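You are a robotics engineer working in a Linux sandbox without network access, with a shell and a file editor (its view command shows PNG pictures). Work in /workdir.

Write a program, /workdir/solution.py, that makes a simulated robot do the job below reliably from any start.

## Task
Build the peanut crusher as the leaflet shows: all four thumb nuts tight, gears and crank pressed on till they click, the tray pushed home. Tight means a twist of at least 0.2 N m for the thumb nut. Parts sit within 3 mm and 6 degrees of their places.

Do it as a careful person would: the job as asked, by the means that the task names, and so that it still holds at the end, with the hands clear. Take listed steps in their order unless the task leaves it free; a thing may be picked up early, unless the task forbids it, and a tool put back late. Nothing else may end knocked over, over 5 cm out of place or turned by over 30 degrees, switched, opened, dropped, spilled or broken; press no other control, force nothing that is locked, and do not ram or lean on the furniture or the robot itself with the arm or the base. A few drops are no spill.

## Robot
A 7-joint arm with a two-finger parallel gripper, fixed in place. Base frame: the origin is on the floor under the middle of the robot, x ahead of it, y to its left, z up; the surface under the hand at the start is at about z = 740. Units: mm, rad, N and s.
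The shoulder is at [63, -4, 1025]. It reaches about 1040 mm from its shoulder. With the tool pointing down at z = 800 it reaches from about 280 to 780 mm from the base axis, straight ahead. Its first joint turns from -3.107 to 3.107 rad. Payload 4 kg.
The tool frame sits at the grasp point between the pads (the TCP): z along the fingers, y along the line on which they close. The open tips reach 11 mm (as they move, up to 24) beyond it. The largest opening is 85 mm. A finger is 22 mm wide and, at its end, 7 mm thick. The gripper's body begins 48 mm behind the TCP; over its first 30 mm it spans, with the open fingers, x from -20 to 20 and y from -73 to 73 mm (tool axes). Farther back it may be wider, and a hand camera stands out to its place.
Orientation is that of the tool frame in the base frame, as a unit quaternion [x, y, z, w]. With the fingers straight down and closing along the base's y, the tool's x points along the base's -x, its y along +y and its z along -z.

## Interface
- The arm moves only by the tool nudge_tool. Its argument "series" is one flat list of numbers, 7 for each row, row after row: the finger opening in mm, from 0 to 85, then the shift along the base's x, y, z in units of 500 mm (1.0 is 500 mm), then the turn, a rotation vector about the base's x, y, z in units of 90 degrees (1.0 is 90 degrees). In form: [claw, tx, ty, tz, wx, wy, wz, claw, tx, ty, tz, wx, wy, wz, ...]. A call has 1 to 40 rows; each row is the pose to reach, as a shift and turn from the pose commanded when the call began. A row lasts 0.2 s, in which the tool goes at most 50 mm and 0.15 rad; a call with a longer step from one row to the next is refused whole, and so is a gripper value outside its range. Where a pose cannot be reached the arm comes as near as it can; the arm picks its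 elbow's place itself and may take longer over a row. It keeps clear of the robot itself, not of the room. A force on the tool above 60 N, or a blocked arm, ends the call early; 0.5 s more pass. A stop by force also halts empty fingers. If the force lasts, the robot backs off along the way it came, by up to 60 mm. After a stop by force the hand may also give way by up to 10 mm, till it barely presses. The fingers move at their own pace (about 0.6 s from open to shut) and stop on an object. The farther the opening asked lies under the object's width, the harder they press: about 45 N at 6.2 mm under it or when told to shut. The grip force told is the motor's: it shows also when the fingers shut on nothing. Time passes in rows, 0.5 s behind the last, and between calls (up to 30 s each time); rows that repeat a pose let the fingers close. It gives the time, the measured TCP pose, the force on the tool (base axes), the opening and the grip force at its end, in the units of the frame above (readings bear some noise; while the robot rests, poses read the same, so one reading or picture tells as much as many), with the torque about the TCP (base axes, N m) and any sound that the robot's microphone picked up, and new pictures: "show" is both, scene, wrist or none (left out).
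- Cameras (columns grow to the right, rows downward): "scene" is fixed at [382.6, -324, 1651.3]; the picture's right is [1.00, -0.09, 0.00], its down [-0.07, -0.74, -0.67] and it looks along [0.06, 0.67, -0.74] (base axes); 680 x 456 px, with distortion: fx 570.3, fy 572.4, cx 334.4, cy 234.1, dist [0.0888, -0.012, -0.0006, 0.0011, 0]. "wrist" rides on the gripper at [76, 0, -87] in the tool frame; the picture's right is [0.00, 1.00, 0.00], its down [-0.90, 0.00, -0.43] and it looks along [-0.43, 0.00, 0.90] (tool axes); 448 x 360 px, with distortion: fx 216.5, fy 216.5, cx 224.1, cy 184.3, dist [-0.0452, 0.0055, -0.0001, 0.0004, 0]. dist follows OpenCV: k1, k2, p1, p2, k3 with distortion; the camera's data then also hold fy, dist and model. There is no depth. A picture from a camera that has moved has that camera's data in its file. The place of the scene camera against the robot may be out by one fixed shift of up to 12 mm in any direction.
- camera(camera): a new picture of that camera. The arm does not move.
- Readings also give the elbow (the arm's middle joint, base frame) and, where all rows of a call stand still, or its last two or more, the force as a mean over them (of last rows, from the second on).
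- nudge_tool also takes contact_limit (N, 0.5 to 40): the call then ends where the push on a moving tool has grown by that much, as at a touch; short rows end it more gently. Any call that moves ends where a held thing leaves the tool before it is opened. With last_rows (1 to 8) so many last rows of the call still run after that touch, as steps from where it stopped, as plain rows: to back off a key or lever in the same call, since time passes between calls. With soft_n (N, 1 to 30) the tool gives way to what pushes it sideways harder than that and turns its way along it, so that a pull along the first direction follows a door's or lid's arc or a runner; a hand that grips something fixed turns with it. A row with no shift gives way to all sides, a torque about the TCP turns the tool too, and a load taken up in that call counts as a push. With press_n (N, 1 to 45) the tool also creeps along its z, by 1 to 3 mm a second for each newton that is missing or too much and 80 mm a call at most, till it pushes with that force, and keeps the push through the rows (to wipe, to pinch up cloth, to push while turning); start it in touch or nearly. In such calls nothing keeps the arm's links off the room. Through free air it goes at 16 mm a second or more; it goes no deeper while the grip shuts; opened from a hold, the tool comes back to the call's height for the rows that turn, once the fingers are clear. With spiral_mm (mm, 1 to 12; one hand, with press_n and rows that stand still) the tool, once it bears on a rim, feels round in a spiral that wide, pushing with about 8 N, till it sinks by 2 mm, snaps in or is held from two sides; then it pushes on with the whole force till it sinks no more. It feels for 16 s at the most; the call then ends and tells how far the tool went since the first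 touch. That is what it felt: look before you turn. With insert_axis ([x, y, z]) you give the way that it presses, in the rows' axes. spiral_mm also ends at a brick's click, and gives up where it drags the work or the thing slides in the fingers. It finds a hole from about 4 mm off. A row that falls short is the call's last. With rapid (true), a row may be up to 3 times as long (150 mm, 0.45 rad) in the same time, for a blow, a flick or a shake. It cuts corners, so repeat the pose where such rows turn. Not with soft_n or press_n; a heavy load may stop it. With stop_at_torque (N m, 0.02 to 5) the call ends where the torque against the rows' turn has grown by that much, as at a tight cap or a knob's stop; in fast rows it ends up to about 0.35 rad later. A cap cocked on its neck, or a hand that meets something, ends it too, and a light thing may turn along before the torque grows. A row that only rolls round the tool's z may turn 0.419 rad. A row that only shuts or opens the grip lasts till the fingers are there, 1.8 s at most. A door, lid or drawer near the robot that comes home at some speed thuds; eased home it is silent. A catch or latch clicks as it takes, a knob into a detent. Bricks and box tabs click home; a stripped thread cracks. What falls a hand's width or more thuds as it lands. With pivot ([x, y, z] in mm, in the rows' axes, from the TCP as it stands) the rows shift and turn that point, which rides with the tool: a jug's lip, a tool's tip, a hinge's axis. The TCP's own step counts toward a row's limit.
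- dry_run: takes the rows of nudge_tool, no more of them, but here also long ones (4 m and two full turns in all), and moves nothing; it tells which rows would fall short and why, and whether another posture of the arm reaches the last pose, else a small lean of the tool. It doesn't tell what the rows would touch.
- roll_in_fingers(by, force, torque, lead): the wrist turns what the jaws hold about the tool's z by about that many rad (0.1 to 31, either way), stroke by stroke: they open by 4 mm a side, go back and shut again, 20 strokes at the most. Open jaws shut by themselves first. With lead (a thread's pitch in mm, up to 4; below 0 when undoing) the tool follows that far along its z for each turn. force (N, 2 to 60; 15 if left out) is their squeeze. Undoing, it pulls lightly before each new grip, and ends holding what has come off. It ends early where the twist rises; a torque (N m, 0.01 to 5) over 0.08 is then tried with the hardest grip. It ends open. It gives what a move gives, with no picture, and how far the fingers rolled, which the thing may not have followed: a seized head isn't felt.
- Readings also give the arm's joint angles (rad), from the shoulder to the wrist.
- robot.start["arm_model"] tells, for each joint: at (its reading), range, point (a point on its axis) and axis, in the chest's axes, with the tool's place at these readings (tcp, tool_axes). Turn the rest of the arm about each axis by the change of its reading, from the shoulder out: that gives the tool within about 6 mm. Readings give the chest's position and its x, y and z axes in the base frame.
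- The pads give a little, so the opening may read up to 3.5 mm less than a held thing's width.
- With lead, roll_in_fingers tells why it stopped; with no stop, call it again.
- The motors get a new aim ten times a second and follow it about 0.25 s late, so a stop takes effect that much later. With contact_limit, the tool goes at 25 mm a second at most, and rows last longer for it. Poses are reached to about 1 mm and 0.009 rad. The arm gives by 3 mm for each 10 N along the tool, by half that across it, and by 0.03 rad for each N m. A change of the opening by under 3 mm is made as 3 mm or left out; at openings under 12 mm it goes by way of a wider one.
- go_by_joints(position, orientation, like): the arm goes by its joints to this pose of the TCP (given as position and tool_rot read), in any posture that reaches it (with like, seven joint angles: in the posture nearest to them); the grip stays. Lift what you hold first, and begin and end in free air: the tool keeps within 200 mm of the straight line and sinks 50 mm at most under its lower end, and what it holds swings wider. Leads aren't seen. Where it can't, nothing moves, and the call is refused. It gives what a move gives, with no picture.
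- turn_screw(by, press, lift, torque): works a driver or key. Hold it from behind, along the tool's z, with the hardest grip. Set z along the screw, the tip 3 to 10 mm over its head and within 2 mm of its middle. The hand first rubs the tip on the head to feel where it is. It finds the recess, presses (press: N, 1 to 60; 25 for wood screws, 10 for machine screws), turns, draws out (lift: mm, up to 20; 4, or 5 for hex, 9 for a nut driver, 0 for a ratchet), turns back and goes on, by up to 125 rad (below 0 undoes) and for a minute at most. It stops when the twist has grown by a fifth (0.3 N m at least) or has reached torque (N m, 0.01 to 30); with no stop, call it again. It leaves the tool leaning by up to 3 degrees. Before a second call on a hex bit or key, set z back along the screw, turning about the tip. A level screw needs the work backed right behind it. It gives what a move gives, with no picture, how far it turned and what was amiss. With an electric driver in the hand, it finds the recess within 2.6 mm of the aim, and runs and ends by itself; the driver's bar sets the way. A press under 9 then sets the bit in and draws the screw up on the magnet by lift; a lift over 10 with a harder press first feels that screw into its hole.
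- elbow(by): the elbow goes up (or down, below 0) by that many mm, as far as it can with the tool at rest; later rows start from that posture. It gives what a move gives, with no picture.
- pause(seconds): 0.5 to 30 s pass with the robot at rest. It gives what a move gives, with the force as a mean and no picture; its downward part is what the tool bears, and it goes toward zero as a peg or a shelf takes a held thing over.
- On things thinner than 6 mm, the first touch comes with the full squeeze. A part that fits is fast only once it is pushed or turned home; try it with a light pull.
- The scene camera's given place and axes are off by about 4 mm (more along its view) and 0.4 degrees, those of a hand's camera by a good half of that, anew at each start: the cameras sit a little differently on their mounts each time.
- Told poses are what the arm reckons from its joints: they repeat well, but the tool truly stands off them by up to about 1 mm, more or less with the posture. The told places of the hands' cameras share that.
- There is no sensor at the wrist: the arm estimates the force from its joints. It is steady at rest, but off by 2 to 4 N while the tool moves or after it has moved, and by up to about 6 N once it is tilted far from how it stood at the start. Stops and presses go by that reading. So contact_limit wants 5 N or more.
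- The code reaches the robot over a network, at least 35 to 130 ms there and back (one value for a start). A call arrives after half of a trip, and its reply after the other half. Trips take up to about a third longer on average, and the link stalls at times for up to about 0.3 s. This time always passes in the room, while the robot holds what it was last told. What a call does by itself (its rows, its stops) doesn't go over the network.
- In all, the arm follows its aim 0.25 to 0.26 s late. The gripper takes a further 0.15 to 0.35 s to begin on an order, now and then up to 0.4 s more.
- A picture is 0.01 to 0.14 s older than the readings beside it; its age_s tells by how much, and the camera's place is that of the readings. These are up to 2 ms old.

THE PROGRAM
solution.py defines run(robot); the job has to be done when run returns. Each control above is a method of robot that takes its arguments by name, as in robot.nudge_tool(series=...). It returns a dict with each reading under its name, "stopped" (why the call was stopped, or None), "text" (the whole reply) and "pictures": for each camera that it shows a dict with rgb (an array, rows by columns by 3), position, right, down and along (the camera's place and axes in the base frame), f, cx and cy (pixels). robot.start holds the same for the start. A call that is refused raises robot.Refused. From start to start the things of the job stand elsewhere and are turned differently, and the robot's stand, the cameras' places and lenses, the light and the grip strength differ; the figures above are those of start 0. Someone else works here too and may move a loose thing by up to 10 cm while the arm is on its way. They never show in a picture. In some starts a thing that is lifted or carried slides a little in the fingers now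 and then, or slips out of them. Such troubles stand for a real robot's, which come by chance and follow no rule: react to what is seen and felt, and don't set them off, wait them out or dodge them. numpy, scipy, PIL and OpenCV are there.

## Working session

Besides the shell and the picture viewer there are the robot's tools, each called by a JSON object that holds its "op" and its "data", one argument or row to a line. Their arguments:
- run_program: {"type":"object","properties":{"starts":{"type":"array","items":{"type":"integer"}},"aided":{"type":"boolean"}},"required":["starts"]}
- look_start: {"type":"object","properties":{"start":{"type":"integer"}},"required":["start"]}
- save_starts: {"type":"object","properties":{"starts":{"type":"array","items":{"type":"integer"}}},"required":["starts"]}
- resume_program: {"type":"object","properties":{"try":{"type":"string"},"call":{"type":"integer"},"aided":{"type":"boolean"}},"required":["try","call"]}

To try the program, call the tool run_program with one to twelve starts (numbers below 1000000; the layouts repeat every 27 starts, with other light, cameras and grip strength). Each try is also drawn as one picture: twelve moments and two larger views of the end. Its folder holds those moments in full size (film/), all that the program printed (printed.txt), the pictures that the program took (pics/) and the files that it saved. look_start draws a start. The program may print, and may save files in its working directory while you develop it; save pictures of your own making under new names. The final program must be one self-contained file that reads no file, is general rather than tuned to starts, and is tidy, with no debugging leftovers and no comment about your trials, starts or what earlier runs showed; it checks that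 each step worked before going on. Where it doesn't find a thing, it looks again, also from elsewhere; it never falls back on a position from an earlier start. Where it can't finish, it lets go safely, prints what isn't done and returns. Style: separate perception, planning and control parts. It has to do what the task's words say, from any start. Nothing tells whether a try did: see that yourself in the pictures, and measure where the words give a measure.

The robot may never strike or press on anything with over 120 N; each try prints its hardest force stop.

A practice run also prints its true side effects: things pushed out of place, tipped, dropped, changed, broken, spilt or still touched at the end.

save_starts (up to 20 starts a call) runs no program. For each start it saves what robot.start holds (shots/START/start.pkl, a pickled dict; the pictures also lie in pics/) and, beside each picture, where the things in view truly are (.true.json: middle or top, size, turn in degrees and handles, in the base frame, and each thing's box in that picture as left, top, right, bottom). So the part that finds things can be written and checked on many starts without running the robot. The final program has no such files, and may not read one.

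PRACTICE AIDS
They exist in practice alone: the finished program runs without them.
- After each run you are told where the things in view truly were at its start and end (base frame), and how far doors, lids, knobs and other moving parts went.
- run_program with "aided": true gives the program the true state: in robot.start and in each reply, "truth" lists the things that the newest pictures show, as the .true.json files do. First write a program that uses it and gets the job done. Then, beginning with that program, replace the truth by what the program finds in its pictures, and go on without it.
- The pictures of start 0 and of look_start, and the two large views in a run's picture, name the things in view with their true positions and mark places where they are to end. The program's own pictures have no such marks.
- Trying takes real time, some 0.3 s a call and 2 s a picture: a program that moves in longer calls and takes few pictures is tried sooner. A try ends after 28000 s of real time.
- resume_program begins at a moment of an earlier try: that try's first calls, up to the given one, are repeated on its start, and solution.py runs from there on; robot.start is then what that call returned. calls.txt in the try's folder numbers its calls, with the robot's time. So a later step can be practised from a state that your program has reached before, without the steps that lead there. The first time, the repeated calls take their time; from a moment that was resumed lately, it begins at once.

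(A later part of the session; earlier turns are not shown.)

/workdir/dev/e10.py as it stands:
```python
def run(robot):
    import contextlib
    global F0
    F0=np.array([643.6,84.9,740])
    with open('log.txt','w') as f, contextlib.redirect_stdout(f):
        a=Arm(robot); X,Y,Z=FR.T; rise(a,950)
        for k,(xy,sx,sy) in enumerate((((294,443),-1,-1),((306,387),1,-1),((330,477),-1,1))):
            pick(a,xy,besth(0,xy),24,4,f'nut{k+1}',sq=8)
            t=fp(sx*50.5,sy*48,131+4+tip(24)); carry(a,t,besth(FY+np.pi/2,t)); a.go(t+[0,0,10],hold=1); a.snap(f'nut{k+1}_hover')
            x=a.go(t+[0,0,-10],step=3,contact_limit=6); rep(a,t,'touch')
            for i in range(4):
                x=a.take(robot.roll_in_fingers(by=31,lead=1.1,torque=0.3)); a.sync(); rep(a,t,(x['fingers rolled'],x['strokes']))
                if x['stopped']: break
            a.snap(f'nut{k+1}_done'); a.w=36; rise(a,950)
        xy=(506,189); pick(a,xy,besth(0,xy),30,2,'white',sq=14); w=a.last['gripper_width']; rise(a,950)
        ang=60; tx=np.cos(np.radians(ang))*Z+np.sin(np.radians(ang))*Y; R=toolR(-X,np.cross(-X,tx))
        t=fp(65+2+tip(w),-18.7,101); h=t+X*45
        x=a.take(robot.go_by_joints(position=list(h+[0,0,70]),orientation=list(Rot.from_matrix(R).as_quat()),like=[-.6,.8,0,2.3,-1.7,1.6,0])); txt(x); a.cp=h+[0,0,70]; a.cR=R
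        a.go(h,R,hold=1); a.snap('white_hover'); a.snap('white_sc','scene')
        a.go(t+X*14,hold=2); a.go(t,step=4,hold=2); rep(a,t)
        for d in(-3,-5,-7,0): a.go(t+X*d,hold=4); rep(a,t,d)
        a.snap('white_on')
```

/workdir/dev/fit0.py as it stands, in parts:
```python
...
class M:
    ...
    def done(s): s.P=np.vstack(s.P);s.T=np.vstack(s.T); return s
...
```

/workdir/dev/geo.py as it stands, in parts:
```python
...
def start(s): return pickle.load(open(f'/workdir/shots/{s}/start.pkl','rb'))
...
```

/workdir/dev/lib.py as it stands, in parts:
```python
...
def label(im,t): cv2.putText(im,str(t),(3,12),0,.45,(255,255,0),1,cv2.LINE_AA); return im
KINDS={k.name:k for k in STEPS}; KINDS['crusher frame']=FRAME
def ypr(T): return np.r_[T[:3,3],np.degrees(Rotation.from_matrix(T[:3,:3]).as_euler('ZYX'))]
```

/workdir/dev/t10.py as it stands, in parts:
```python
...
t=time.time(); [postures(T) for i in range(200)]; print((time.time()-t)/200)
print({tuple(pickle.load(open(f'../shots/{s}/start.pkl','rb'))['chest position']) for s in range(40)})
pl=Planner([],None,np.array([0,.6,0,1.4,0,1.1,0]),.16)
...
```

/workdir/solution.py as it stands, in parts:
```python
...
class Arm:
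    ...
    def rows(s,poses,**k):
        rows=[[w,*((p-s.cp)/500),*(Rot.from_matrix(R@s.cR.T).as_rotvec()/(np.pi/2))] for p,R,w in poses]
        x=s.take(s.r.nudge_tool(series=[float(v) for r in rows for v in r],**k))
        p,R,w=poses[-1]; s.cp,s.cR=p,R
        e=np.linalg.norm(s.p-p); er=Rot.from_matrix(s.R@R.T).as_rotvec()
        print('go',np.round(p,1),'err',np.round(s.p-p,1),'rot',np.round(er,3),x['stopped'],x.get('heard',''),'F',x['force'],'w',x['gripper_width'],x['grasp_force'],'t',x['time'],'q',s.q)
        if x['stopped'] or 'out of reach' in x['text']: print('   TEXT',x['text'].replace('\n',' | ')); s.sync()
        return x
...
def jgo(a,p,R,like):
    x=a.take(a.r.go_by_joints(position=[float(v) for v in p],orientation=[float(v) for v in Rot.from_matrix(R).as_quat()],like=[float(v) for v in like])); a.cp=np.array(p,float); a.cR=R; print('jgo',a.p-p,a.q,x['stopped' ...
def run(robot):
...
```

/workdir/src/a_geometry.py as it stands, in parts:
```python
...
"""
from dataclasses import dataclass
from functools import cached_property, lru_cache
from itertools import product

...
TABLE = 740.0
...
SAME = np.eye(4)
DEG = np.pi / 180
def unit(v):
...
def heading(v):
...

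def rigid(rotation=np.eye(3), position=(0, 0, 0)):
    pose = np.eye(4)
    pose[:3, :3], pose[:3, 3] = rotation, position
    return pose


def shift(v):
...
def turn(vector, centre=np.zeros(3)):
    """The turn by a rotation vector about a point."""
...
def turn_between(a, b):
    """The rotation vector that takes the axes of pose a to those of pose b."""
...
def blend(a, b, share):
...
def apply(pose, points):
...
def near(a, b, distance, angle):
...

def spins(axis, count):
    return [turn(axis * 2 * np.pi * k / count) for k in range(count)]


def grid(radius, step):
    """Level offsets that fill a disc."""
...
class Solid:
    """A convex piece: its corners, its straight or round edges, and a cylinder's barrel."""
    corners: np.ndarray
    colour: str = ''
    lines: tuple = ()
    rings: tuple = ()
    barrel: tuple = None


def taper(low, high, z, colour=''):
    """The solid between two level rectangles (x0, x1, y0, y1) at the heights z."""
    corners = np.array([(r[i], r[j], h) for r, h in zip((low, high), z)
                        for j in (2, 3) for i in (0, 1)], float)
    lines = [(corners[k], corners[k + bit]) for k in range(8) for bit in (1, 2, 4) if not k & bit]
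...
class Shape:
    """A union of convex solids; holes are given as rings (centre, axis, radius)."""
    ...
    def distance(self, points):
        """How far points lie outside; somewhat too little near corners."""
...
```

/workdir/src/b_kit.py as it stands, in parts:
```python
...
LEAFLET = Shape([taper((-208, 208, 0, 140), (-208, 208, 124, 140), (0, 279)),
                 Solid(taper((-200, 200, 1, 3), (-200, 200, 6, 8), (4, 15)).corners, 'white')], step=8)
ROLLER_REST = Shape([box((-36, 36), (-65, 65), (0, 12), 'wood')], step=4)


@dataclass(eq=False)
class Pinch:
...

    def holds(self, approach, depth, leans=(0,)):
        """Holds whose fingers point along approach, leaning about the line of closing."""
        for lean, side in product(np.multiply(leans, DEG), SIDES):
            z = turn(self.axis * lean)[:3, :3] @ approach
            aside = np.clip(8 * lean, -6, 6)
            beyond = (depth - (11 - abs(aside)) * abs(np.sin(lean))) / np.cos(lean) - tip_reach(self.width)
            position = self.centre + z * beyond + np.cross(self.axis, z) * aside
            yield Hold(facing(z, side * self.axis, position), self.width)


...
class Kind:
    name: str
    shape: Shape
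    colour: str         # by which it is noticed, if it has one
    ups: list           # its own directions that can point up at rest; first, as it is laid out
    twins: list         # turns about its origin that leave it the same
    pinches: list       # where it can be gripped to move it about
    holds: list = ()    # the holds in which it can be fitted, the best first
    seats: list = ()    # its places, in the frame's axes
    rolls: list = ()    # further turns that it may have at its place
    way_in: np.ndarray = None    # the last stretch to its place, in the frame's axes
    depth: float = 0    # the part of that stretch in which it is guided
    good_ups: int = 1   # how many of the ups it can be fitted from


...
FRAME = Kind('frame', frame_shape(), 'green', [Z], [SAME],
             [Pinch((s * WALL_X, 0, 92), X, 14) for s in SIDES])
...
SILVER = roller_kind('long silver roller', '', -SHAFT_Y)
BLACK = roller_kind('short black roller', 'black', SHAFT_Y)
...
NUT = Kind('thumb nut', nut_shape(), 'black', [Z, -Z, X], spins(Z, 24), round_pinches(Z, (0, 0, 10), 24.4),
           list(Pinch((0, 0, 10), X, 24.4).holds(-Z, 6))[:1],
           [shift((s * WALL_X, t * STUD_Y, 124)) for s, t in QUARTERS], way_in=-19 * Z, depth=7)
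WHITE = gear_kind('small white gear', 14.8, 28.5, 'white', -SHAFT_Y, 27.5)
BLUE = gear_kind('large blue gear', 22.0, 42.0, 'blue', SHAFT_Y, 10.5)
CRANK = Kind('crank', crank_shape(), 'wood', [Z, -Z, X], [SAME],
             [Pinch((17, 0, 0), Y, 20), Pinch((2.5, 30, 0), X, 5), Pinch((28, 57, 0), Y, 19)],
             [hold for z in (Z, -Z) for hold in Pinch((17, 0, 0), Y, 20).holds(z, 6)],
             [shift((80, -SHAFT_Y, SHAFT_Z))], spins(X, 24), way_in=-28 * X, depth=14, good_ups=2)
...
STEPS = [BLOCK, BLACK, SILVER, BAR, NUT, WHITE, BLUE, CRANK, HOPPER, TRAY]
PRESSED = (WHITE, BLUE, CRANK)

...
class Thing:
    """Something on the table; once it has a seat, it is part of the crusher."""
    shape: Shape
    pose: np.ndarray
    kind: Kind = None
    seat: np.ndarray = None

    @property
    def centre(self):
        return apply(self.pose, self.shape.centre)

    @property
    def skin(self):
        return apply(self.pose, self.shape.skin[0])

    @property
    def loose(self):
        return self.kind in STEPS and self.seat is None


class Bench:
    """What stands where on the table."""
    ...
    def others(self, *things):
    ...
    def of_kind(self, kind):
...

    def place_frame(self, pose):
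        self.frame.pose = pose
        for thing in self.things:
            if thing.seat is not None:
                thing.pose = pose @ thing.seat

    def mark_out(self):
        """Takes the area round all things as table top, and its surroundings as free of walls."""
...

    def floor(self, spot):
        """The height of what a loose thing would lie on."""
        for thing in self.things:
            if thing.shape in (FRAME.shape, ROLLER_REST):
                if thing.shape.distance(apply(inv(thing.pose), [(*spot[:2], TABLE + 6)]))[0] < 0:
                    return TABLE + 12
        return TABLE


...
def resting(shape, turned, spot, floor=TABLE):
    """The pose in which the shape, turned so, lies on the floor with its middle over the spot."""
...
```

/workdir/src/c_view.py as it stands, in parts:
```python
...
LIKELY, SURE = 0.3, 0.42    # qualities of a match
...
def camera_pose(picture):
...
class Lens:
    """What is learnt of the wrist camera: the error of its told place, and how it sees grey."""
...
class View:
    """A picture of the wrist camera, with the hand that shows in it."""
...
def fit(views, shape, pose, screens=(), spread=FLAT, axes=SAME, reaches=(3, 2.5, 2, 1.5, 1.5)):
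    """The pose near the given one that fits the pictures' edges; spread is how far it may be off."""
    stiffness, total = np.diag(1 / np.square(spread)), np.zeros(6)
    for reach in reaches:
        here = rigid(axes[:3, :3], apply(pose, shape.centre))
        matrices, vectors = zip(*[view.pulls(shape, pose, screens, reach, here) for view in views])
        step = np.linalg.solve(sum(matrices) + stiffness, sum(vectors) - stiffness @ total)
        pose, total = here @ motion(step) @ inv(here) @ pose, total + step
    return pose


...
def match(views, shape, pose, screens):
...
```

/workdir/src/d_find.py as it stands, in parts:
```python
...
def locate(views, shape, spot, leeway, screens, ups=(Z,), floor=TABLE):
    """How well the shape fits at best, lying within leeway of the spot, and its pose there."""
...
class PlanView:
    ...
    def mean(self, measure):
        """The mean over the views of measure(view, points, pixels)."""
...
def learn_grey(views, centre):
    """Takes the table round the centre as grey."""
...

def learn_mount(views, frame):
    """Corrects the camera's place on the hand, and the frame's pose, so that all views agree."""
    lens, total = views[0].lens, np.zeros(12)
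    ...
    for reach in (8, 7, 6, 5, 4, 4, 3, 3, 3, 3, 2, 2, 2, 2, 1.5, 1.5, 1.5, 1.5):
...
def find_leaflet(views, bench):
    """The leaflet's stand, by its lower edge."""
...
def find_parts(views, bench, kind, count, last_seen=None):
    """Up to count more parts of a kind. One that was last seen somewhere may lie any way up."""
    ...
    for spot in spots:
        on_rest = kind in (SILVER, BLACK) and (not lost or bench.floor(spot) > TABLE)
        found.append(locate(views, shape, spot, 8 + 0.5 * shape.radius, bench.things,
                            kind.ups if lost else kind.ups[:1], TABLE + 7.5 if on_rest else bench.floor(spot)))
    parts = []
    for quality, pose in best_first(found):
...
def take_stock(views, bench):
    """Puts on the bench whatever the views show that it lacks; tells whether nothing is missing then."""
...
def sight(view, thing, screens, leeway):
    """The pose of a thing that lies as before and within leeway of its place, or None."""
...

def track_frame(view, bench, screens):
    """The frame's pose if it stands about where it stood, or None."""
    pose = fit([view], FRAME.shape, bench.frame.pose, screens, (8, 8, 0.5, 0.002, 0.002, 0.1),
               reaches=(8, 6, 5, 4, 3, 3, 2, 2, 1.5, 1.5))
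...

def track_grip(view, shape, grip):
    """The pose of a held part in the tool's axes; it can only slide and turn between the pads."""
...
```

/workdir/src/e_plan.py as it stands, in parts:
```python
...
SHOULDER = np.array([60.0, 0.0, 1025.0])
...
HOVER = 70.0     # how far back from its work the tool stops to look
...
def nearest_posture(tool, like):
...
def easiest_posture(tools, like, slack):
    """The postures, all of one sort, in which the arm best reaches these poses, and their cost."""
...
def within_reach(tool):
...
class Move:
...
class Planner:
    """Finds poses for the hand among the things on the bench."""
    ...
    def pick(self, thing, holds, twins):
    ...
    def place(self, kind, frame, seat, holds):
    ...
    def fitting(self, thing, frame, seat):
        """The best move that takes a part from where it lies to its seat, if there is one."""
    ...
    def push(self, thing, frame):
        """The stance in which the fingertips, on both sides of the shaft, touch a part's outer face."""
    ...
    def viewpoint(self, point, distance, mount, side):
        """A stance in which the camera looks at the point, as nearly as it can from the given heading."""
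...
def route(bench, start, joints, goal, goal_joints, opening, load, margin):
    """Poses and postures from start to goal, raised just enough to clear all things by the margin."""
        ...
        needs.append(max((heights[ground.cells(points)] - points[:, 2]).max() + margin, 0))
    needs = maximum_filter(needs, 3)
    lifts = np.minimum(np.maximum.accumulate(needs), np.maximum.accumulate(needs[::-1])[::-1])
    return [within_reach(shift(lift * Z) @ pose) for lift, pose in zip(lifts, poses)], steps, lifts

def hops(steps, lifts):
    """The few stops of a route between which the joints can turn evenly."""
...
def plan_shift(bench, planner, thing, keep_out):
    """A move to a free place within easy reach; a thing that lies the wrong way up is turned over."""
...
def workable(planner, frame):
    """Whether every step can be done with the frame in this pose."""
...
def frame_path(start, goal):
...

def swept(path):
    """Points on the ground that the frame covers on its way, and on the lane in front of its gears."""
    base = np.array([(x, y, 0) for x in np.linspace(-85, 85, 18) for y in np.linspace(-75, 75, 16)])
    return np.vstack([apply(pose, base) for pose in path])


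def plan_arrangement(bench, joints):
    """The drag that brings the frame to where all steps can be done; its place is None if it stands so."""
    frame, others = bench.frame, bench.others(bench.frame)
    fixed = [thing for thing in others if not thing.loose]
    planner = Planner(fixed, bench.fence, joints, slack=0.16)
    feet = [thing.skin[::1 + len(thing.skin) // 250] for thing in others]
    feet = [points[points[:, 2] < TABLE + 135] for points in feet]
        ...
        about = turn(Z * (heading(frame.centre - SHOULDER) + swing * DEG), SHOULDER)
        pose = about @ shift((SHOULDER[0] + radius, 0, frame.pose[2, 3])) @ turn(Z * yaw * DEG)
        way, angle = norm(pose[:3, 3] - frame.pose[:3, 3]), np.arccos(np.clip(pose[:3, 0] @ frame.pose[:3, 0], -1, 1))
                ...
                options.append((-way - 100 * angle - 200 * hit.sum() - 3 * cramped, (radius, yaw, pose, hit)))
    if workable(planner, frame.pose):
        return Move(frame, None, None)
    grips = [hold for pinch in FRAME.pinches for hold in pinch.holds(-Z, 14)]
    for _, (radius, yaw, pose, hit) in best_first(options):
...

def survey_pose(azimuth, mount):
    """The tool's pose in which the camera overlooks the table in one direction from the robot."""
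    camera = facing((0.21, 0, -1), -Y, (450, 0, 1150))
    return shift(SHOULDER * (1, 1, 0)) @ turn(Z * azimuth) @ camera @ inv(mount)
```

```bash
cd /workdir && cat > src/f_arm.py <<'EOF'
# ======================================================================================
# Control
# ======================================================================================

SQUEEZE = 7.0        # how far under a part's width the fingers are sent
NUT_TORQUE = 0.3
THREAD_PITCH = 1.1
TRIES = 6


class Setback(Exception):
    """Something went wrong that another try may mend."""


class Impasse(Exception):
    """The job can't go on."""


class Arm:
    """The robot's controls, in terms of poses of the tool."""

    def __init__(self, robot):
        self.robot, self.lens, self.opening, self.clicks = robot, Lens(), 85.0, 0
        self.note(robot.start)
        self.mount = inv(self.tool) @ camera_pose(robot.start['pictures']['wrist'])

    def note(self, reply):
        self.tool = rigid(Rotation.from_quat(reply['tool_rot']).as_matrix(), reply['position'])
        self.joints, self.width = np.array(reply['joint angles']), reply['gripper_width']
        self.stopped = reply.get('stopped') or ''
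        self.clicks += any(sound in str(reply.get('heard')) for sound in ('snap', 'click'))

    def look(self):
        return View(self.robot.camera(camera='wrist')['pictures']['wrist'], self.tool, self.width, self.lens)

    def rows(self, poses, **options):
        series = [float(value) for pose in poses for value in
                  (self.opening, *(pose - self.tool)[:3, 3] / 500, *turn_between(self.tool, pose) / (np.pi / 2))]
        self.note(self.robot.nudge_tool(series=series, **options))

    def move(self, *corners, step=30.0, **options):
        """Moves through the poses at an even pace, until it is there or is stopped."""
        corners = [self.tool, *corners]
        lengths = [max(norm((b - a)[:3, 3]) / step, norm(turn_between(a, b)) / 0.12, 1e-6)
                   for a, b in zip(corners, corners[1:])]
        marks = np.cumsum([0] + lengths)
        places = np.interp(np.linspace(0, marks[-1], int(marks[-1]) + 2)[1:], marks, range(len(marks)))
        poses = [blend(corners[int(at)], corners[int(np.ceil(at))], at % 1) for at in places]
        for part in np.array_split(poses, 1 + len(poses) // 24):
            self.rows([*part, part[-1]], **options)
            if self.stopped or not near(self.tool, part[-1], 15, 0.1):
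                break

    def settle(self, pose, **options):
        """Moves to the pose and corrects what is left."""
        for _ in range(3):
            self.move(pose, **options)
            if self.stopped or near(self.tool, pose, 0.5, 0.008):
                break

    def swing(self, pose, joints):
        """Goes to the pose by the joints; tells whether the robot would."""
        try:
            self.note(self.robot.go_by_joints(position=pose[:3, 3].tolist(), like=joints.tolist(),
                                              orientation=Rotation.from_matrix(pose[:3, :3]).as_quat().tolist()))
        except self.robot.Refused:
            return False
        return True

    def grip(self, opening):
        self.opening = float(np.clip(opening, 0, 85))
        self.rows([self.tool] * 4)

    def feel_in(self, way, force):
        """Feels for a hole in a spiral and pushes in."""
        self.rows([self.tool] * 3, press_n=force, spiral_mm=4, insert_axis=unit(way).tolist())

    def screw(self):
        """Turns a nut on; tells whether it came tight."""
        self.note(self.robot.roll_in_fingers(by=31, lead=THREAD_PITCH, torque=NUT_TORQUE))
        self.opening = self.width
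        return 'torque' in self.stopped


EOF
cat > src/g_build.py <<'EOF'
class Builder:
    """Carries out the leaflet's steps, and keeps the bench up to date with what it sees and does."""

    def __init__(self, robot):
        self.arm = Arm(robot)
        scene = camera_pose(robot.start['pictures']['scene'])
        self.bench = Bench(scene[:3, 3] + scene[:3, 2] * (TABLE - scene[2, 3]) / scene[2, 2])
        self.held = None       # the part in the hand, in the tool's axes
        self.source = None     # the stance in which it was picked up
        self.last_seen = {}    # for each kind, where a part of it went missing
        self.done = []

    @property
    def planner(self):
        return Planner(self.bench.things, self.bench.fence, self.arm.joints)

    # ---- Moving about

    def check_load(self):
        if self.held and (self.arm.width < 0.5 * self.source.hold.width or 'left the tool' in self.arm.stopped):
            self.last_seen[self.held.kind], self.held = self.arm.tool[:3, 3], None
            raise Setback('a part slipped out of the fingers')

    def go(self, *poses, **options):
        self.arm.move(*poses, **options)
        self.check_load()
        if not near(self.arm.tool, poses[-1], 8, 0.06):
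            raise Setback('the arm did not get through')

    def travel(self, goal, joints, opening=None):
        """Goes to a pose and posture over everything in between."""
        arm, load = self.arm, [self.held] if self.held else []
        if opening and abs(opening - arm.opening) > 2:
            arm.grip(opening)
        if near(arm.tool, goal, 25, 0.3) and abs(joints - arm.joints).max() < 0.6:
            return self.go(goal)
        by_rows = load and is_gentle(arm.joints, joints)
        poses, steps, lifts = route(self.bench, arm.tool, arm.joints, goal, joints, arm.opening, load,
                                    18 if by_rows else 40)
        if lifts[0] > 3:
            self.go(poses[0])
        if by_rows:
            self.go(*poses[1:])
        else:
            stops = hops(steps, lifts)
            for at, to in zip(stops, stops[1:]):
                if not arm.swing(poses[to], steps[to]):
                    self.go(*poses[at + 1:to + 1])
                self.check_load()
                if arm.stopped:
                    raise Setback('the arm was stopped on its way')
        if not near(arm.tool, goal, 3, 0.02):
            self.go(goal)

    def back_off(self, distance=HOVER):
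        self.arm.move(within_reach(self.arm.tool @ shift(-distance * Z)), step=20)

    # ---- Looking

    def look_from(self, pose):
        joints = easiest_posture([pose], self.arm.joints, 0.05)[0]
        self.travel(pose, nearest_posture(pose, self.arm.joints) if joints is None else joints, 85)
        return self.arm.look()

    def look_at(self, point, distance, sides):
        """Views of a point, each with the camera's heading turned by one of the sides."""
        views = []
        for side in sides:
            stance = self.planner.viewpoint(point, distance, self.arm.mount, heading(point - SHOULDER) + side)
            if stance:
                self.travel(stance.tool, stance.start_joints, 85)
                views.append(self.arm.look())
        return views

    def look_round(self, offsets=(32, 14, -4, -22, -40, -56), reach=450):
        azimuths = heading(self.bench.centre - SHOULDER) + np.array(offsets) * DEG
        if heading(self.arm.tool[:3, 3] - SHOULDER) < azimuths.mean():
            azimuths = azimuths[::-1]
        return [self.look_from(survey_pose(azimuth, reach, self.arm.mount)) for azimuth in azimuths]

    def look_again(self):
        """Further views of the whole table, from other places each time."""
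        for reach, offsets in ((560, (23, 5, -13, -31, -48)), (360, (36, 18, 0, -18, -36, -54)),
                               (520, (30, 15, 0, -15, -30, -45, -58))):
            yield self.look_round(offsets, reach)

    def survey(self):
        """Finds the frame, calibrates the camera on it, and finds all parts."""
        bench, views, more = self.bench, self.look_round(), self.look_again()

        def look_more(what):
            found = next(more, None)
            if not found:
                raise Impasse(f"can't find {what}")
            views.extend(found)

        learn_grey(views, bench.centre)
        while not (frames := find_parts(views, bench, FRAME, 1)):
            look_more('the frame')
        bench.frame, bench.things = frames[0], frames
        bench.things = frames + find_leaflet(views, bench)
        azimuth = heading(bench.frame.centre - SHOULDER)
        over = shift((*bench.frame.centre[:2], TABLE + 180))
        learn_mount([self.look_from(over @ turn(Z * (azimuth + side)) @ turn(X * np.pi))
                     for side in (2.3, 0.8, -0.8, -2.3)], bench.frame)
        bench.things = [bench.frame]
        while not take_stock(views, bench):
            look_more('all parts')
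        bench.mark_out()

    def search(self, kind):
        """Looks for a part that has gone missing: first near where it was, then everywhere."""
        bench, spot = self.bench, np.array([*self.last_seen[kind][:2], TABLE])
        self.arm.move(within_reach(shift(max(TABLE + 170 - self.arm.tool[2, 3], 0) * Z) @ self.arm.tool))
        rounds = chain(map(lambda sides: self.look_at(spot, 330, sides), ((1.5, -1.5), (0, 2.7))),
                       self.look_again())
        views = []
        for more in rounds:
            views += more
            for part in find_parts(views, bench, kind, 2, spot):
                close = self.look_at(part.centre, 130 + 1.5 * kind.shape.radius, (1.2, -1.2))
                quality, part.pose = locate(close, kind.shape, part.centre, 16, bench.things, kind.ups,
                                            floor_under(bench, kind, part.centre))
                if quality > SURE:
                    bench.things.append(part)
                    del self.last_seen[kind]
                    return
        raise Impasse(f"can't find a {kind.name}")

    def lose(self, thing, why):
        self.bench.things.remove(thing)
        self.last_seen[thing.kind] = thing.centre
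        raise Setback(f'the {thing.kind.name} {why}')

    def follow_frame(self, view):
        """Brings the frame's pose up to date from a view; if it is gone, looks for it."""
        bench = self.bench
        screens = [thing for thing in bench.others(bench.frame) if thing.seat is not None]
        if self.held:
            screens.append(Thing(self.held.shape, view.hand.pose @ self.held.pose))
        pose = track_frame(view, bench, screens)
        if pose is None:
            self.last_seen[FRAME] = bench.frame.centre
            raise Setback('the frame is not where it was')
        bench.place_frame(pose)

    def search_frame(self):
        bench = self.bench
        self.back_off()
        views = []
        for more in chain([self.look_at(bench.frame.centre, 330, (1.5, -1.5))], self.look_again()):
            views += more
            quality, pose = locate(views, bench.crusher, bench.frame.centre, 120, [])
            if quality > LIKELY:
                bench.place_frame(pose)
                del self.last_seen[FRAME]
                return
        raise Impasse("can't find the frame")

    # ---- Handling parts

    def approach(self, thing, plan):
        """Hovers over a thing, sees where it lies, and returns the move as planned from there."""
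        move = plan()
        for _ in range(4):
            if not move or move.blockers:
                raise Setback(f'the {thing.kind.name} is out of reach')
            self.travel(move.pick.hover, move.pick.hover_joints, move.pick.opening)
            pose = sight(self.arm.look(), thing, self.bench.others(thing), 25)
            if pose is None:
                self.lose(thing, 'is not where it was')
            thing.pose, before = pose, thing.centre
            move = plan()
            if move and not move.blockers and norm(thing.centre - before) < 12 \
                    and near(self.arm.tool, move.pick.hover, 20, 0.3):
                return move
        raise Setback(f"can't settle on a way to take the {thing.kind.name}")

    def close_on(self, thing, stance):
        """Brings the open fingers round a thing and shuts them; tells whether they have it."""
        arm, width = self.arm, stance.hold.width
        if abs(stance.opening - arm.opening) > 2:
            arm.grip(stance.opening)
        arm.move(stance.hover, stance.tool @ shift(-30 * Z))
        arm.move(stance.tool, step=8, contact_limit=10)
        if not arm.stopped:
            arm.settle(stance.tool, contact_limit=10)
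        if near(arm.tool, stance.tool, 2.5, 0.03):
            arm.grip(width - SQUEEZE)
            if -2.5 < arm.width - width < 2:
                return True
            arm.grip(stance.opening)
        self.back_off()
        return False

    def take(self, thing, plan):
        """Picks a part up; returns the move that it was picked up for."""
        arm, move = self.arm, self.approach(thing, plan)
        if not self.close_on(thing, move.pick):
            self.lose(thing, 'was missed')
        grip = inv(move.pick.hold.tool)
        aside = (inv(arm.tool) @ move.pick.tool)[:3, 3] * (1, 0, 1)
        self.held, self.source = Thing(thing.shape, shift(aside) @ grip, thing.kind), move.pick
        self.bench.things.remove(thing)
        self.go(move.pick.start, step=15)
        return move

    def follow_grip(self, view):
        self.held.pose = track_grip(view, self.held.shape, self.held.pose)

    def release(self, stance, seat=None):
        """Lets go of the part and draws the hand back."""
        part = Thing(self.held.shape, self.arm.tool @ self.held.pose, self.held.kind, seat)
        self.held = None
        self.arm.grip(stance.opening)
        self.bench.things.append(part)
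        self.back_off()
        return part

    def put_down(self, stance):
        """Lays the part on the table where the stance would put it."""
        pose = stance.tool @ inv(stance.hold.tool)
        self.travel(stance.start, stance.start_joints)
        self.follow_grip(self.arm.look())
        goal = pose @ inv(self.held.pose)
        self.go(shift(12 * Z) @ goal)
        self.arm.move(shift(-3 * Z) @ goal, step=4, contact_limit=6)
        self.check_load()
        part = self.release(stance)
        part.pose = resting(part.shape, pose, part.centre, apply(pose, part.shape.corners)[:, 2].min())

    def set_aside(self, thing, keep_out=np.zeros((0, 3))):
        """Moves a part to a free place where it is easy to take, after what is in its way."""
        bench = self.bench

        def plan():
            return plan_shift(bench, self.planner, thing, np.vstack([keep_out, lanes(bench.frame.pose)]))

        move = plan()
        if not move:
            raise Impasse(f"can't get hold of a {thing.kind.name}")
        if move.blockers:
            return self.set_aside(first_of(move.blockers), np.vstack([keep_out, round_about(thing)]))
        self.put_down(self.take(thing, plan).place)

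    # ---- The leaflet's steps

    def arrange(self):
        """Slides the frame to where the hand can get at all its sides."""
        arm, bench, slack = self.arm, self.bench, 0.14
        for _ in range(12):
            move = plan_arrangement(bench, arm.joints, slack)
            if not move:
                raise Impasse('there is no room to work on the frame')
            if not move.pick:
                return
            goal = move.place.tool @ inv(move.place.hold.tool)
            if move.blockers:
                self.set_aside(first_of(move.blockers), np.vstack([swept(bench.frame.pose, goal), lanes(goal)]))
                continue
            self.drag(move, goal)
            slack = 0.1
        raise Setback('the frame is not in place')

    def drag(self, move, goal):
        arm, frame, hold = self.arm, self.bench.frame, move.pick.hold
        self.travel(move.pick.hover, move.pick.hover_joints, move.pick.opening)
        self.follow_frame(arm.look())
        tool = level(frame.pose) @ hold.tool
        if not self.close_on(frame, replace(move.pick, tool=tool, hover=tool @ shift(-HOVER * Z))):
            self.last_seen[FRAME] = frame.centre
            raise Setback('the frame was missed')
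        arm.move(*[shift(9 * Z) @ pose @ hold.tool for pose in frame_path(level(frame.pose), goal)], step=12)
        arm.move(shift(-7 * Z) @ arm.tool)
        arm.grip(move.place.opening)
        self.bench.place_frame(level(arm.tool @ inv(hold.tool)))
        self.back_off()
        self.follow_frame(arm.look())

    def fit(self, kind, seat):
        """Fetches a part and brings it to its seat."""
        bench = self.bench
        for _ in range(8):
            loose = [thing for thing in bench.of_kind(kind) if thing.loose]
            moves = [self.planner.fitting(thing, level(bench.frame.pose), seat) for thing in loose]
            move = min(filter(None, moves), key=lambda move: move.cost, default=None)
            if move and not move.blockers:
                move = self.take(move.thing, lambda: self.planner.fitting(move.thing, level(bench.frame.pose), seat))
                return self.insert(move.place, seat)
            if move:
                self.set_aside(first_of(move.blockers), round_about(move.thing))
            elif self.planner.place(kind, level(bench.frame.pose), seat, kind.holds):
                self.set_aside(first_of(loose))
            else:
                self.arrange()
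        raise Setback(f"can't get at a {kind.name}")

    def aim(self, stance, spot):
        """Looks at frame and part; returns the tool's pose that puts the part at a spot in the frame."""
        view = self.arm.look()
        self.follow_grip(view)
        self.follow_frame(view)
        planned = inv(stance.hold.tool)
        if not near(self.held.pose, planned, 6, 0.14):
            raise Setback(f'the {self.held.kind.name} has slid in the fingers')
        return self.bench.frame.pose @ spot @ inv(self.held.pose)

    def insert(self, stance, seat):
        arm, frame, kind = self.arm, self.bench.frame, self.held.kind
        spot = inv(level(frame.pose)) @ stance.tool @ inv(stance.hold.tool)
        self.travel(stance.start, stance.start_joints)
        goal = self.aim(stance, spot)
        way = unit(frame.pose[:3, :3] @ kind.way_in)

        def short():
            self.check_load()
            return (goal - arm.tool)[:3, 3] @ way

        arm.settle(shift(-(kind.depth + 4) * way) @ goal, step=15)
        arm.move(shift(3 * way) @ goal, step=4, contact_limit=6 if kind is NUT else 8)
        if kind is NUT and short() < kind.depth + 4:
            return self.tighten(stance, seat)
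        leeway = min(0.4 * kind.depth, 4.5)
        if short() > leeway:
            arm.feel_in(way, 11)
        if short() > leeway:
            self.go(shift(-(kind.depth + 12 - short()) * way) @ arm.tool, step=10)
            raise Setback(f'the {kind.name} does not go in')
        self.confirm(self.release(stance, seat))

    def confirm(self, part):
        """Checks by a picture that a part is at its seat."""
        bench, view = self.bench, self.arm.look()
        part.seat = nearest_seat(part, bench.frame.pose)
        self.follow_frame(view)
        if not is_seated(view, part, bench.others(part)):
            self.lose(part, 'is not at its seat')

    def tighten(self, stance, seat):
        arm, top = self.arm, self.arm.tool[2, 3]
        tight = False
        for _ in range(5):
            if not tight and top - arm.tool[2, 3] < NUT.depth + 3:
                tight = arm.screw()
        sunk = top - arm.tool[2, 3]
        part = self.release(stance, seat)
        if not tight or sunk < NUT.depth - 3:
            self.lose(part, 'did not take on its stud')
        self.confirm(part)

    def press(self, part):
        """Pushes a gear or the crank on with the fingertips, more briskly each time, till it clicks."""
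        arm, frame = self.arm, self.bench.frame
        for stroke in (14, 20, 27, 35, 45):
            stance = self.planner.push(part, level(frame.pose))
            if not stance:
                raise Impasse(f"can't press the {part.kind.name} on")
            spot = inv(level(frame.pose)) @ stance.tool
            self.travel(stance.hover, stance.hover_joints, stance.opening)
            self.follow_frame(arm.look())
            inward, clicks = -frame.pose[:3, 0], arm.clicks
            arm.settle(shift(-8 * inward) @ frame.pose @ spot)
            arm.move(shift(10 * inward) @ frame.pose @ spot, step=4, contact_limit=6)
            touch = arm.tool
            arm.move(shift(-14 * inward) @ touch)
            back = arm.tool
            arm.rows([shift(stroke * inward) @ touch, back, back], rapid=stroke > 30)
            self.back_off(HOVER - 14)
            self.follow_frame(arm.look())
            if arm.clicks > clicks:
                return
        raise Setback(f'the {part.kind.name} does not click')

    def persist(self, step, *arguments):
        """Tries a step till it works, each time after putting things in order."""
        for _ in range(TRIES):
            try:
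                if self.held and FRAME not in self.last_seen:
                    self.put_down(self.source)
                for kind in list(self.last_seen):
                    self.search_frame() if kind is FRAME else self.search(kind)
                if self.held:
                    self.put_down(self.source)
                return step(*arguments)
            except Setback as setback:
                print(f'Trying again: {setback}.')
        raise Impasse('a step failed again and again')

    def build(self):
        self.persist(self.survey)
        self.persist(self.arrange)
        for kind in STEPS:
            for seat in kind.seats:
                self.persist(self.fit, kind, seat)
                if kind in PRESSED:
                    self.persist(self.press, self.bench.of_kind(kind)[0])
            self.done.append(kind)

    def retire(self):
        """Puts down what the hand holds and takes it clear of the work."""
        try:
            if self.held:
                self.put_down(self.source)
        except Setback:
            self.arm.grip(self.arm.width + 15)
        self.arm.move(within_reach(shift(max(TABLE + 280 - self.arm.tool[2, 3], 0) * Z) @ self.arm.tool))


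def run(robot):
    builder = Builder(robot)
    try:
        builder.build()
        print('The peanut crusher is built.')
    except (Impasse, robot.Refused) as reason:
        left = ', '.join(kind.name for kind in STEPS if kind not in builder.done)
        print(f'Stopped: {reason}. Not fitted: {left}.')
    builder.retire()
EOF
python3 - <<'EOF'
import re
def sub(f,a,b,n=1):
    s=open(f).read(); assert a in s,(f,a); open(f,'w').write(s.replace(a,b,n))
A='/workdir/src/a_geometry.py';B='/workdir/src/b_kit.py';C='/workdir/src/c_view.py';D='/workdir/src/d_find.py';E='/workdir/src/e_plan.py'
sub(A,'import dataclass','import dataclass, replace')
sub(A,'import product','import chain, product')
sub(A,'def spins(','''def level(pose):
    """The pose as it would be if it stood flat on the table."""
    return shift((*pose[:2, 3], TABLE)) @ turn(Z * heading(pose[:, 0]))


def spins(''')
sub(B,'    def place_frame(','''    @property
    def crusher(self):
        """The shape of the frame with what is fitted to it."""
        fitted = [solid.placed(thing.seat) for thing in self.things if thing.seat is not None
                  for solid in thing.shape.solids]
        return Shape(FRAME.shape.solids + fitted, step=4)

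    def place_frame(''')
sub(A,'''    barrel: tuple = None

''','''    barrel: tuple = None

    def placed(self, pose):
        """The solid in another pose, with its straight edges only."""
        return Solid(apply(pose, self.corners), self.colour, [tuple(apply(pose, line)) for line in self.lines])

''')
sub(B,'''    def floor(self, spot):
        """The height of what a loose thing would lie on."""
        for thing in self.things:
            if thing.shape in (FRAME.shape, ROLLER_REST):
                if thing.shape.distance(apply(inv(thing.pose), [(*spot[:2], TABLE + 6)]))[0] < 0:
                    return TABLE + 12
        return TABLE
''','''    def floor(self, kind, spot):
        """How high a part's lowest point lies at a spot: on the table, the frame's base or the rollers' rest."""
        for thing in self.things:
            if thing.shape in (FRAME.shape, ROLLER_REST):
                if thing.shape.distance(apply(inv(thing.pose), [(*spot[:2], TABLE + 6)]))[0] < 0:
                    return ON_REST if thing.shape is ROLLER_REST and kind in ROLLERS else TABLE + 12
        return TABLE
''')
sub(B,'PRESSED = (WHITE, BLUE, CRANK)','ROLLERS, PRESSED = (BLACK, SILVER), (WHITE, BLUE, CRANK)')
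sub(B,"'wood')], step=4)\n","'wood')], step=4)\nON_REST = TABLE + 7.5\n")
sub(D,'''        on_rest = kind in (SILVER, BLACK) and (not lost or bench.floor(spot) > TABLE)
        found.append(locate(views, shape, spot, 8 + 0.5 * shape.radius, bench.things,
                            kind.ups if lost else kind.ups[:1], TABLE + 7.5 if on_rest else bench.floor(spot)))
''','''        floor = ON_REST if kind in ROLLERS and not lost else bench.floor(kind, spot)
        found.append(locate(views, shape, spot, 8 + 0.5 * shape.radius, bench.things,
                            kind.ups if lost else kind.ups[:1], floor))
''')
sub(D,'FRAME.shape, bench.frame.pose, screens, (8','FRAME.shape, level(bench.frame.pose), screens, (8')
open(D,'a').write('''def nearest_seat(part, frame):
    """The part's seat, turned as the part is where that is free."""
    seats = [part.seat @ roll for roll in part.kind.rolls or [SAME]]
    return min(seats, key=lambda seat: norm(turn_between(frame @ seat, part.pose)))


def is_seated(view, part, screens):
    """Whether the view shows the part at its place."""
    pose = fit([view], part.shape, part.pose, screens, (1.5, 1.5, 1.5, 0.03, 0.03, 0.03))
    return match([view], part.shape, pose, screens) > 0.15


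''')
sub(E,'''def survey_pose(azimuth, mount):''','''def survey_pose(azimuth, reach, mount):''')
sub(E,'(450, 0, 1150)','(reach, 0, 1150)')
sub(E,'''def swept(path):
    """Points on the ground that the frame covers on its way, and on the lane in front of its gears."""
    base = np.array([(x, y, 0) for x in np.linspace(-85, 85, 18) for y in np.linspace(-75, 75, 16)])
    return np.vstack([apply(pose, base) for pose in path])


def plan_arrangement(bench, joints):
''','''def patch(x, y):
    return np.array([(a, b, 0) for a in np.arange(*x, 8.0) for b in np.arange(*y, 8.0)])


def swept(start, goal):
    """Points on the ground that the frame covers on its way."""
    return np.vstack([apply(pose, patch((-88, 89), (-80, 81))) for pose in frame_path(start, goal)])


def lanes(frame):
    """Points on the ground that the hand passes low over, on its way to the gears."""
    return apply(frame, patch((85, 460), (-72, 73)))


def round_about(thing):
    """Points on the ground that the hand needs to take a thing."""
    return thing.centre + grid(thing.shape.radius + 30, 8)


def first_of(things):
    """The thing nearest to the robot."""
    return min(things, key=lambda thing: norm(thing.centre - SHOULDER))


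def plan_arrangement(bench, joints, slack):
''')
sub(E,'''    if workable(planner, frame.pose):
        return Move(frame, None, None)
''','')
sub(E,'''    planner = Planner(fixed, bench.fence, joints, slack=0.16)
''','''    if workable(Planner(fixed, bench.fence, joints, slack), level(frame.pose)):
        return Move(frame, None, None)
    planner = Planner(fixed, bench.fence, joints, slack=0.18)
''')
sub(E,"pose = about @ shift((SHOULDER[0] + radius, 0, frame.pose[2, 3]))","pose = about @ shift((SHOULDER[0] + radius, 0, TABLE))")
sub(E,"in (SILVER, BLACK)","in ROLLERS")
sub(E,'''    needs = maximum_filter(needs, 3)
''','''    apart = abs(np.subtract.outer(range(len(poses)), range(len(poses))))
    needs = (np.array(needs) - 14 * np.maximum(apart - 1, 0)).max(axis=1)
''')
sub(E,'def hops(','''def is_gentle(joints, goal_joints):
    """Whether the arm gets from one posture to about the other by just leading the tool."""
    bends = joints[5], goal_joints[5]
    return abs(goal_joints - joints)[[2, 4]].max() < 1.0 and min(bends) > 0.3


def hops(''')
sub('/workdir/src/g_build.py','floor_under(bench, kind, part.centre)','bench.floor(kind, part.centre)')
EOF
cat > dev/suffix.py <<'EOF'


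# ---- dev
import pickle as _pk, time as _tm, traceback as _tb, sys as _sys
_log = None
def _L(*a):
    print(*a, file=_log or _sys.stdout, flush=True)
def _r(x, n=1): return np.round(np.asarray(x, float), n).tolist()
def _ypr(T): return _r(np.r_[T[:3, 3], np.degrees(Rotation.from_matrix(T[:3, :3]).as_euler('ZYX'))])
def _d(x):
    if isinstance(x, Thing): return f'{x.kind.name if x.kind else "fixed"}@{_ypr(x.pose)}'
    if isinstance(x, Kind): return x.name
    if isinstance(x, Stance): return f'St({_ypr(x.tool)} q{_r(x.start_joints)} o{x.opening:.0f} c{x.cost:.1f} b{[_d(b) for b in x.blockers or ()]})'
    if isinstance(x, Move): return f'Move({_d(x.thing)} {_d(x.pick)} {_d(x.place)})'
    if isinstance(x, np.ndarray) and x.shape == (4, 4): return str(_ypr(x))
    if isinstance(x, np.ndarray): return str(_r(x, 2)) if x.size < 9 else f'arr{x.shape}'
    if isinstance(x, (float, np.floating)): return f'{x:.2f}'
    if isinstance(x, (list, tuple)): return '[' + ', '.join(map(_d, x[:5])) + ']'
    if isinstance(x, View): return f'v{getattr(x, "n", "")}'
    if x is None or isinstance(x, (bool, int, str, np.bool_)): return str(x)
    return '.'
_S = dict(depth=0, calls=0, views=0, builder=None, truth=None)
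def _wrap(owner, name, args=True, post=None):
    f = owner[name] if isinstance(owner, dict) else getattr(owner, name)
    def g(*a, **k):
        ind = ' ' * _S['depth']; t = _tm.process_time()
        if args: _L(f'{ind}> {name}', *[s for s in map(_d, a) if s != '.'])
        _S['depth'] += 1
        try: r = f(*a, **k)
        except (Setback, Impasse) as e: _L(f'{ind}! {name} {type(e).__name__} {e}'); raise
        finally: _S['depth'] -= 1
        if r is not None or not args: _L(f'{ind}< {name}', _d(r), f'({_tm.process_time() - t:.1f}s)', post(r, *a) if post else '')
        return r
    if isinstance(owner, dict): owner[name] = g
    else: setattr(owner, name, g)
def _true(kind, c):
    T = [t for t in _S['truth'] or () if t['name'] == (kind.name if kind is not FRAME else 'crusher frame')]
    if not T: return ''
    t = min(T, key=lambda t: norm(np.array(t['centre']) - c)); return f"TRUE {t['centre']} yaw {t.get('yaw')} err {_r(c - t['centre'])}"
for _n in 'survey search search_frame take put_down set_aside arrange drag fit insert confirm tighten press close_on retire'.split(): _wrap(Builder, _n)
_wrap(Builder, 'aim', False); _wrap(Builder, 'approach', False)
_G = globals()
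_wrap(_G, 'sight', False, lambda r, v, t, s, l: '' if r is None else f'q {match([v], t.shape, r, s):.2f} moved {_r(apply(r, t.shape.centre) - t.centre)} ' + _true(t.kind, apply(r, t.shape.centre)))
_wrap(_G, 'track_frame', False, lambda r, v, b, s: '' if r is None else f'q {match([v], FRAME.shape, r, s):.2f} ' + _true(FRAME, apply(r, FRAME.shape.centre)))
_wrap(_G, 'track_grip', False, lambda r, v, s, g: f'q {match([v], s, v.hand.pose @ r, ()):.2f} slid {_r((r - g)[:3, 3], 2)} {_r(turn_between(g, r) / DEG)}')
def _seated(r, v, p, s):
    pose = fit([v], p.shape, p.pose, s, (1.5, 1.5, 1.5, 0.03, 0.03, 0.03)); F = _S['builder'].bench.frame.pose
    return f'q {match([v], p.shape, pose, s):.2f} off {_r((inv(F) @ pose - p.seat)[:3, 3])} {_r(turn_between(p.seat, inv(F) @ pose) / DEG)} ' + _true(p.kind, p.centre)
_wrap(_G, 'is_seated', False, _seated)
for _n in 'plan_arrangement plan_shift find_parts take_stock find_leaflet'.split(): _wrap(_G, _n, False)
_wrap(_G, 'learn_mount', False, lambda r, v, f: f'{_ypr(v[0].lens.mount)} {_d(f)} q {match(v, f.shape, f.pose, ()):.2f}')
def _enc(t): return (t.kind.name if t.kind else 'leaflet' if t.shape is LEAFLET else 'rest', t.pose, t.seat)
_look0 = Arm.look
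def _look(self):
    v = _look0(self); v.n = _S['views']; _S['views'] += 1; b = _S['builder']
    _pk.dump(dict(picture=_S['picture'], tool=self.tool, width=self.width, joints=self.joints, mount=self.lens.mount, grey=self.lens.grey, truth=_S['truth'], centre=b.bench.centre,
                  things=[_enc(t) for t in b.bench.things], held=b.held and _enc(b.held), call=_S['calls']), open(f'v{v.n:03d}.pkl', 'wb'))
    _L(' ' * _S['depth'] + f'view {v.n}'); return v
Arm.look = _look
class _Spy:
    def __init__(s, r): s.r = r; s.start = r.start; s.Refused = r.Refused
    def __getattr__(s, name):
        def call(**k):
            ind = ' ' * _S['depth']
            try: x = getattr(s.r, name)(**k)
            except s.Refused as e: _L(f'{ind}REFUSED {name} {e}'); raise
            _S['calls'] += 1
            if name == 'camera': _S['truth'] = x.get('truth'); _S['picture'] = x['pictures'][k['camera']]; return x
            o = {a: b for a, b in k.items() if a not in ('series', 'position', 'orientation', 'like', 'insert_axis')}
            if name == 'nudge_tool':
                R = np.reshape(k['series'], (-1, 7)); goal = _S['builder'].arm.tool[:3, 3] + R[-1, 1:4] * 500; w = f'{len(R)}r o{R[0, 0]:.0f} d{_r(R[-1, 1:4] * 500)} err{_r(x["position"] - goal)}'
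            elif name == 'go_by_joints': w = f'JOINTS err{_r(np.subtract(x["position"], k["position"]))} dq{abs(np.subtract(x["joint angles"], k["like"])).max():.2f}'
            else: w = name + str(x.get('fingers rolled', ''))
            _L(f'{ind}#{_S["calls"]} t{x["time"]:.0f} {w} {o or ""} p{x["position"]} F{x["force"]} w{x["gripper_width"]} q{_r(x["joint angles"])}', *([f'HEARD {x["heard"]}'] if x.get('heard') else []),
               *([f'STOP {x["stopped"][:75]}'] if x.get('stopped') else []), *(['SHORT'] if 'out of reach' in x['text'] else []))
            return x
        return call
_init0 = Builder.__init__
def _init(self, robot): _init0(self, robot); _S['builder'] = self
Builder.__init__ = _init
_run0 = run
def run(robot):
    global _log
    _log = open('log.txt', 'w')
    _pk.dump(robot.start, open('start.pkl', 'wb'))
    try: _run0(_Spy(robot))
    except Exception: _L(_tb.format_exc()); print(_tb.format_exc()[-600:])
    _L('END cpu', _tm.process_time())
EOF
cat > build.py <<'EOF'
"""python3 build.py [final | extra.py ...]"""
import glob,sys
src=''.join(open(f).read() for f in sorted(glob.glob('/workdir/src/[a-z]_*.py')))
if sys.argv[1:]!=['final']:
    src+=open('/workdir/dev/suffix.py').read()+''.join('\n'+open(f).read() for f in sys.argv[1:])
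compile(src,'solution.py','exec'); open('/workdir/solution.py','w').write(src); print(len(src.splitlines()),'lines')
EOF
cat > dev/only_survey.py <<'EOF'
def _b(self):
    self.persist(self.survey)
    self.look_from(self.arm.tool @ shift(-20*Z))
Builder.build = _b
EOF
python3 build.py dev/only_survey.py && python3 -c "import solution" && python3 -m pyflakes solution.py 2>&1 | head
```

```text
1966 lines
python3.13: No module named pyflakes
```

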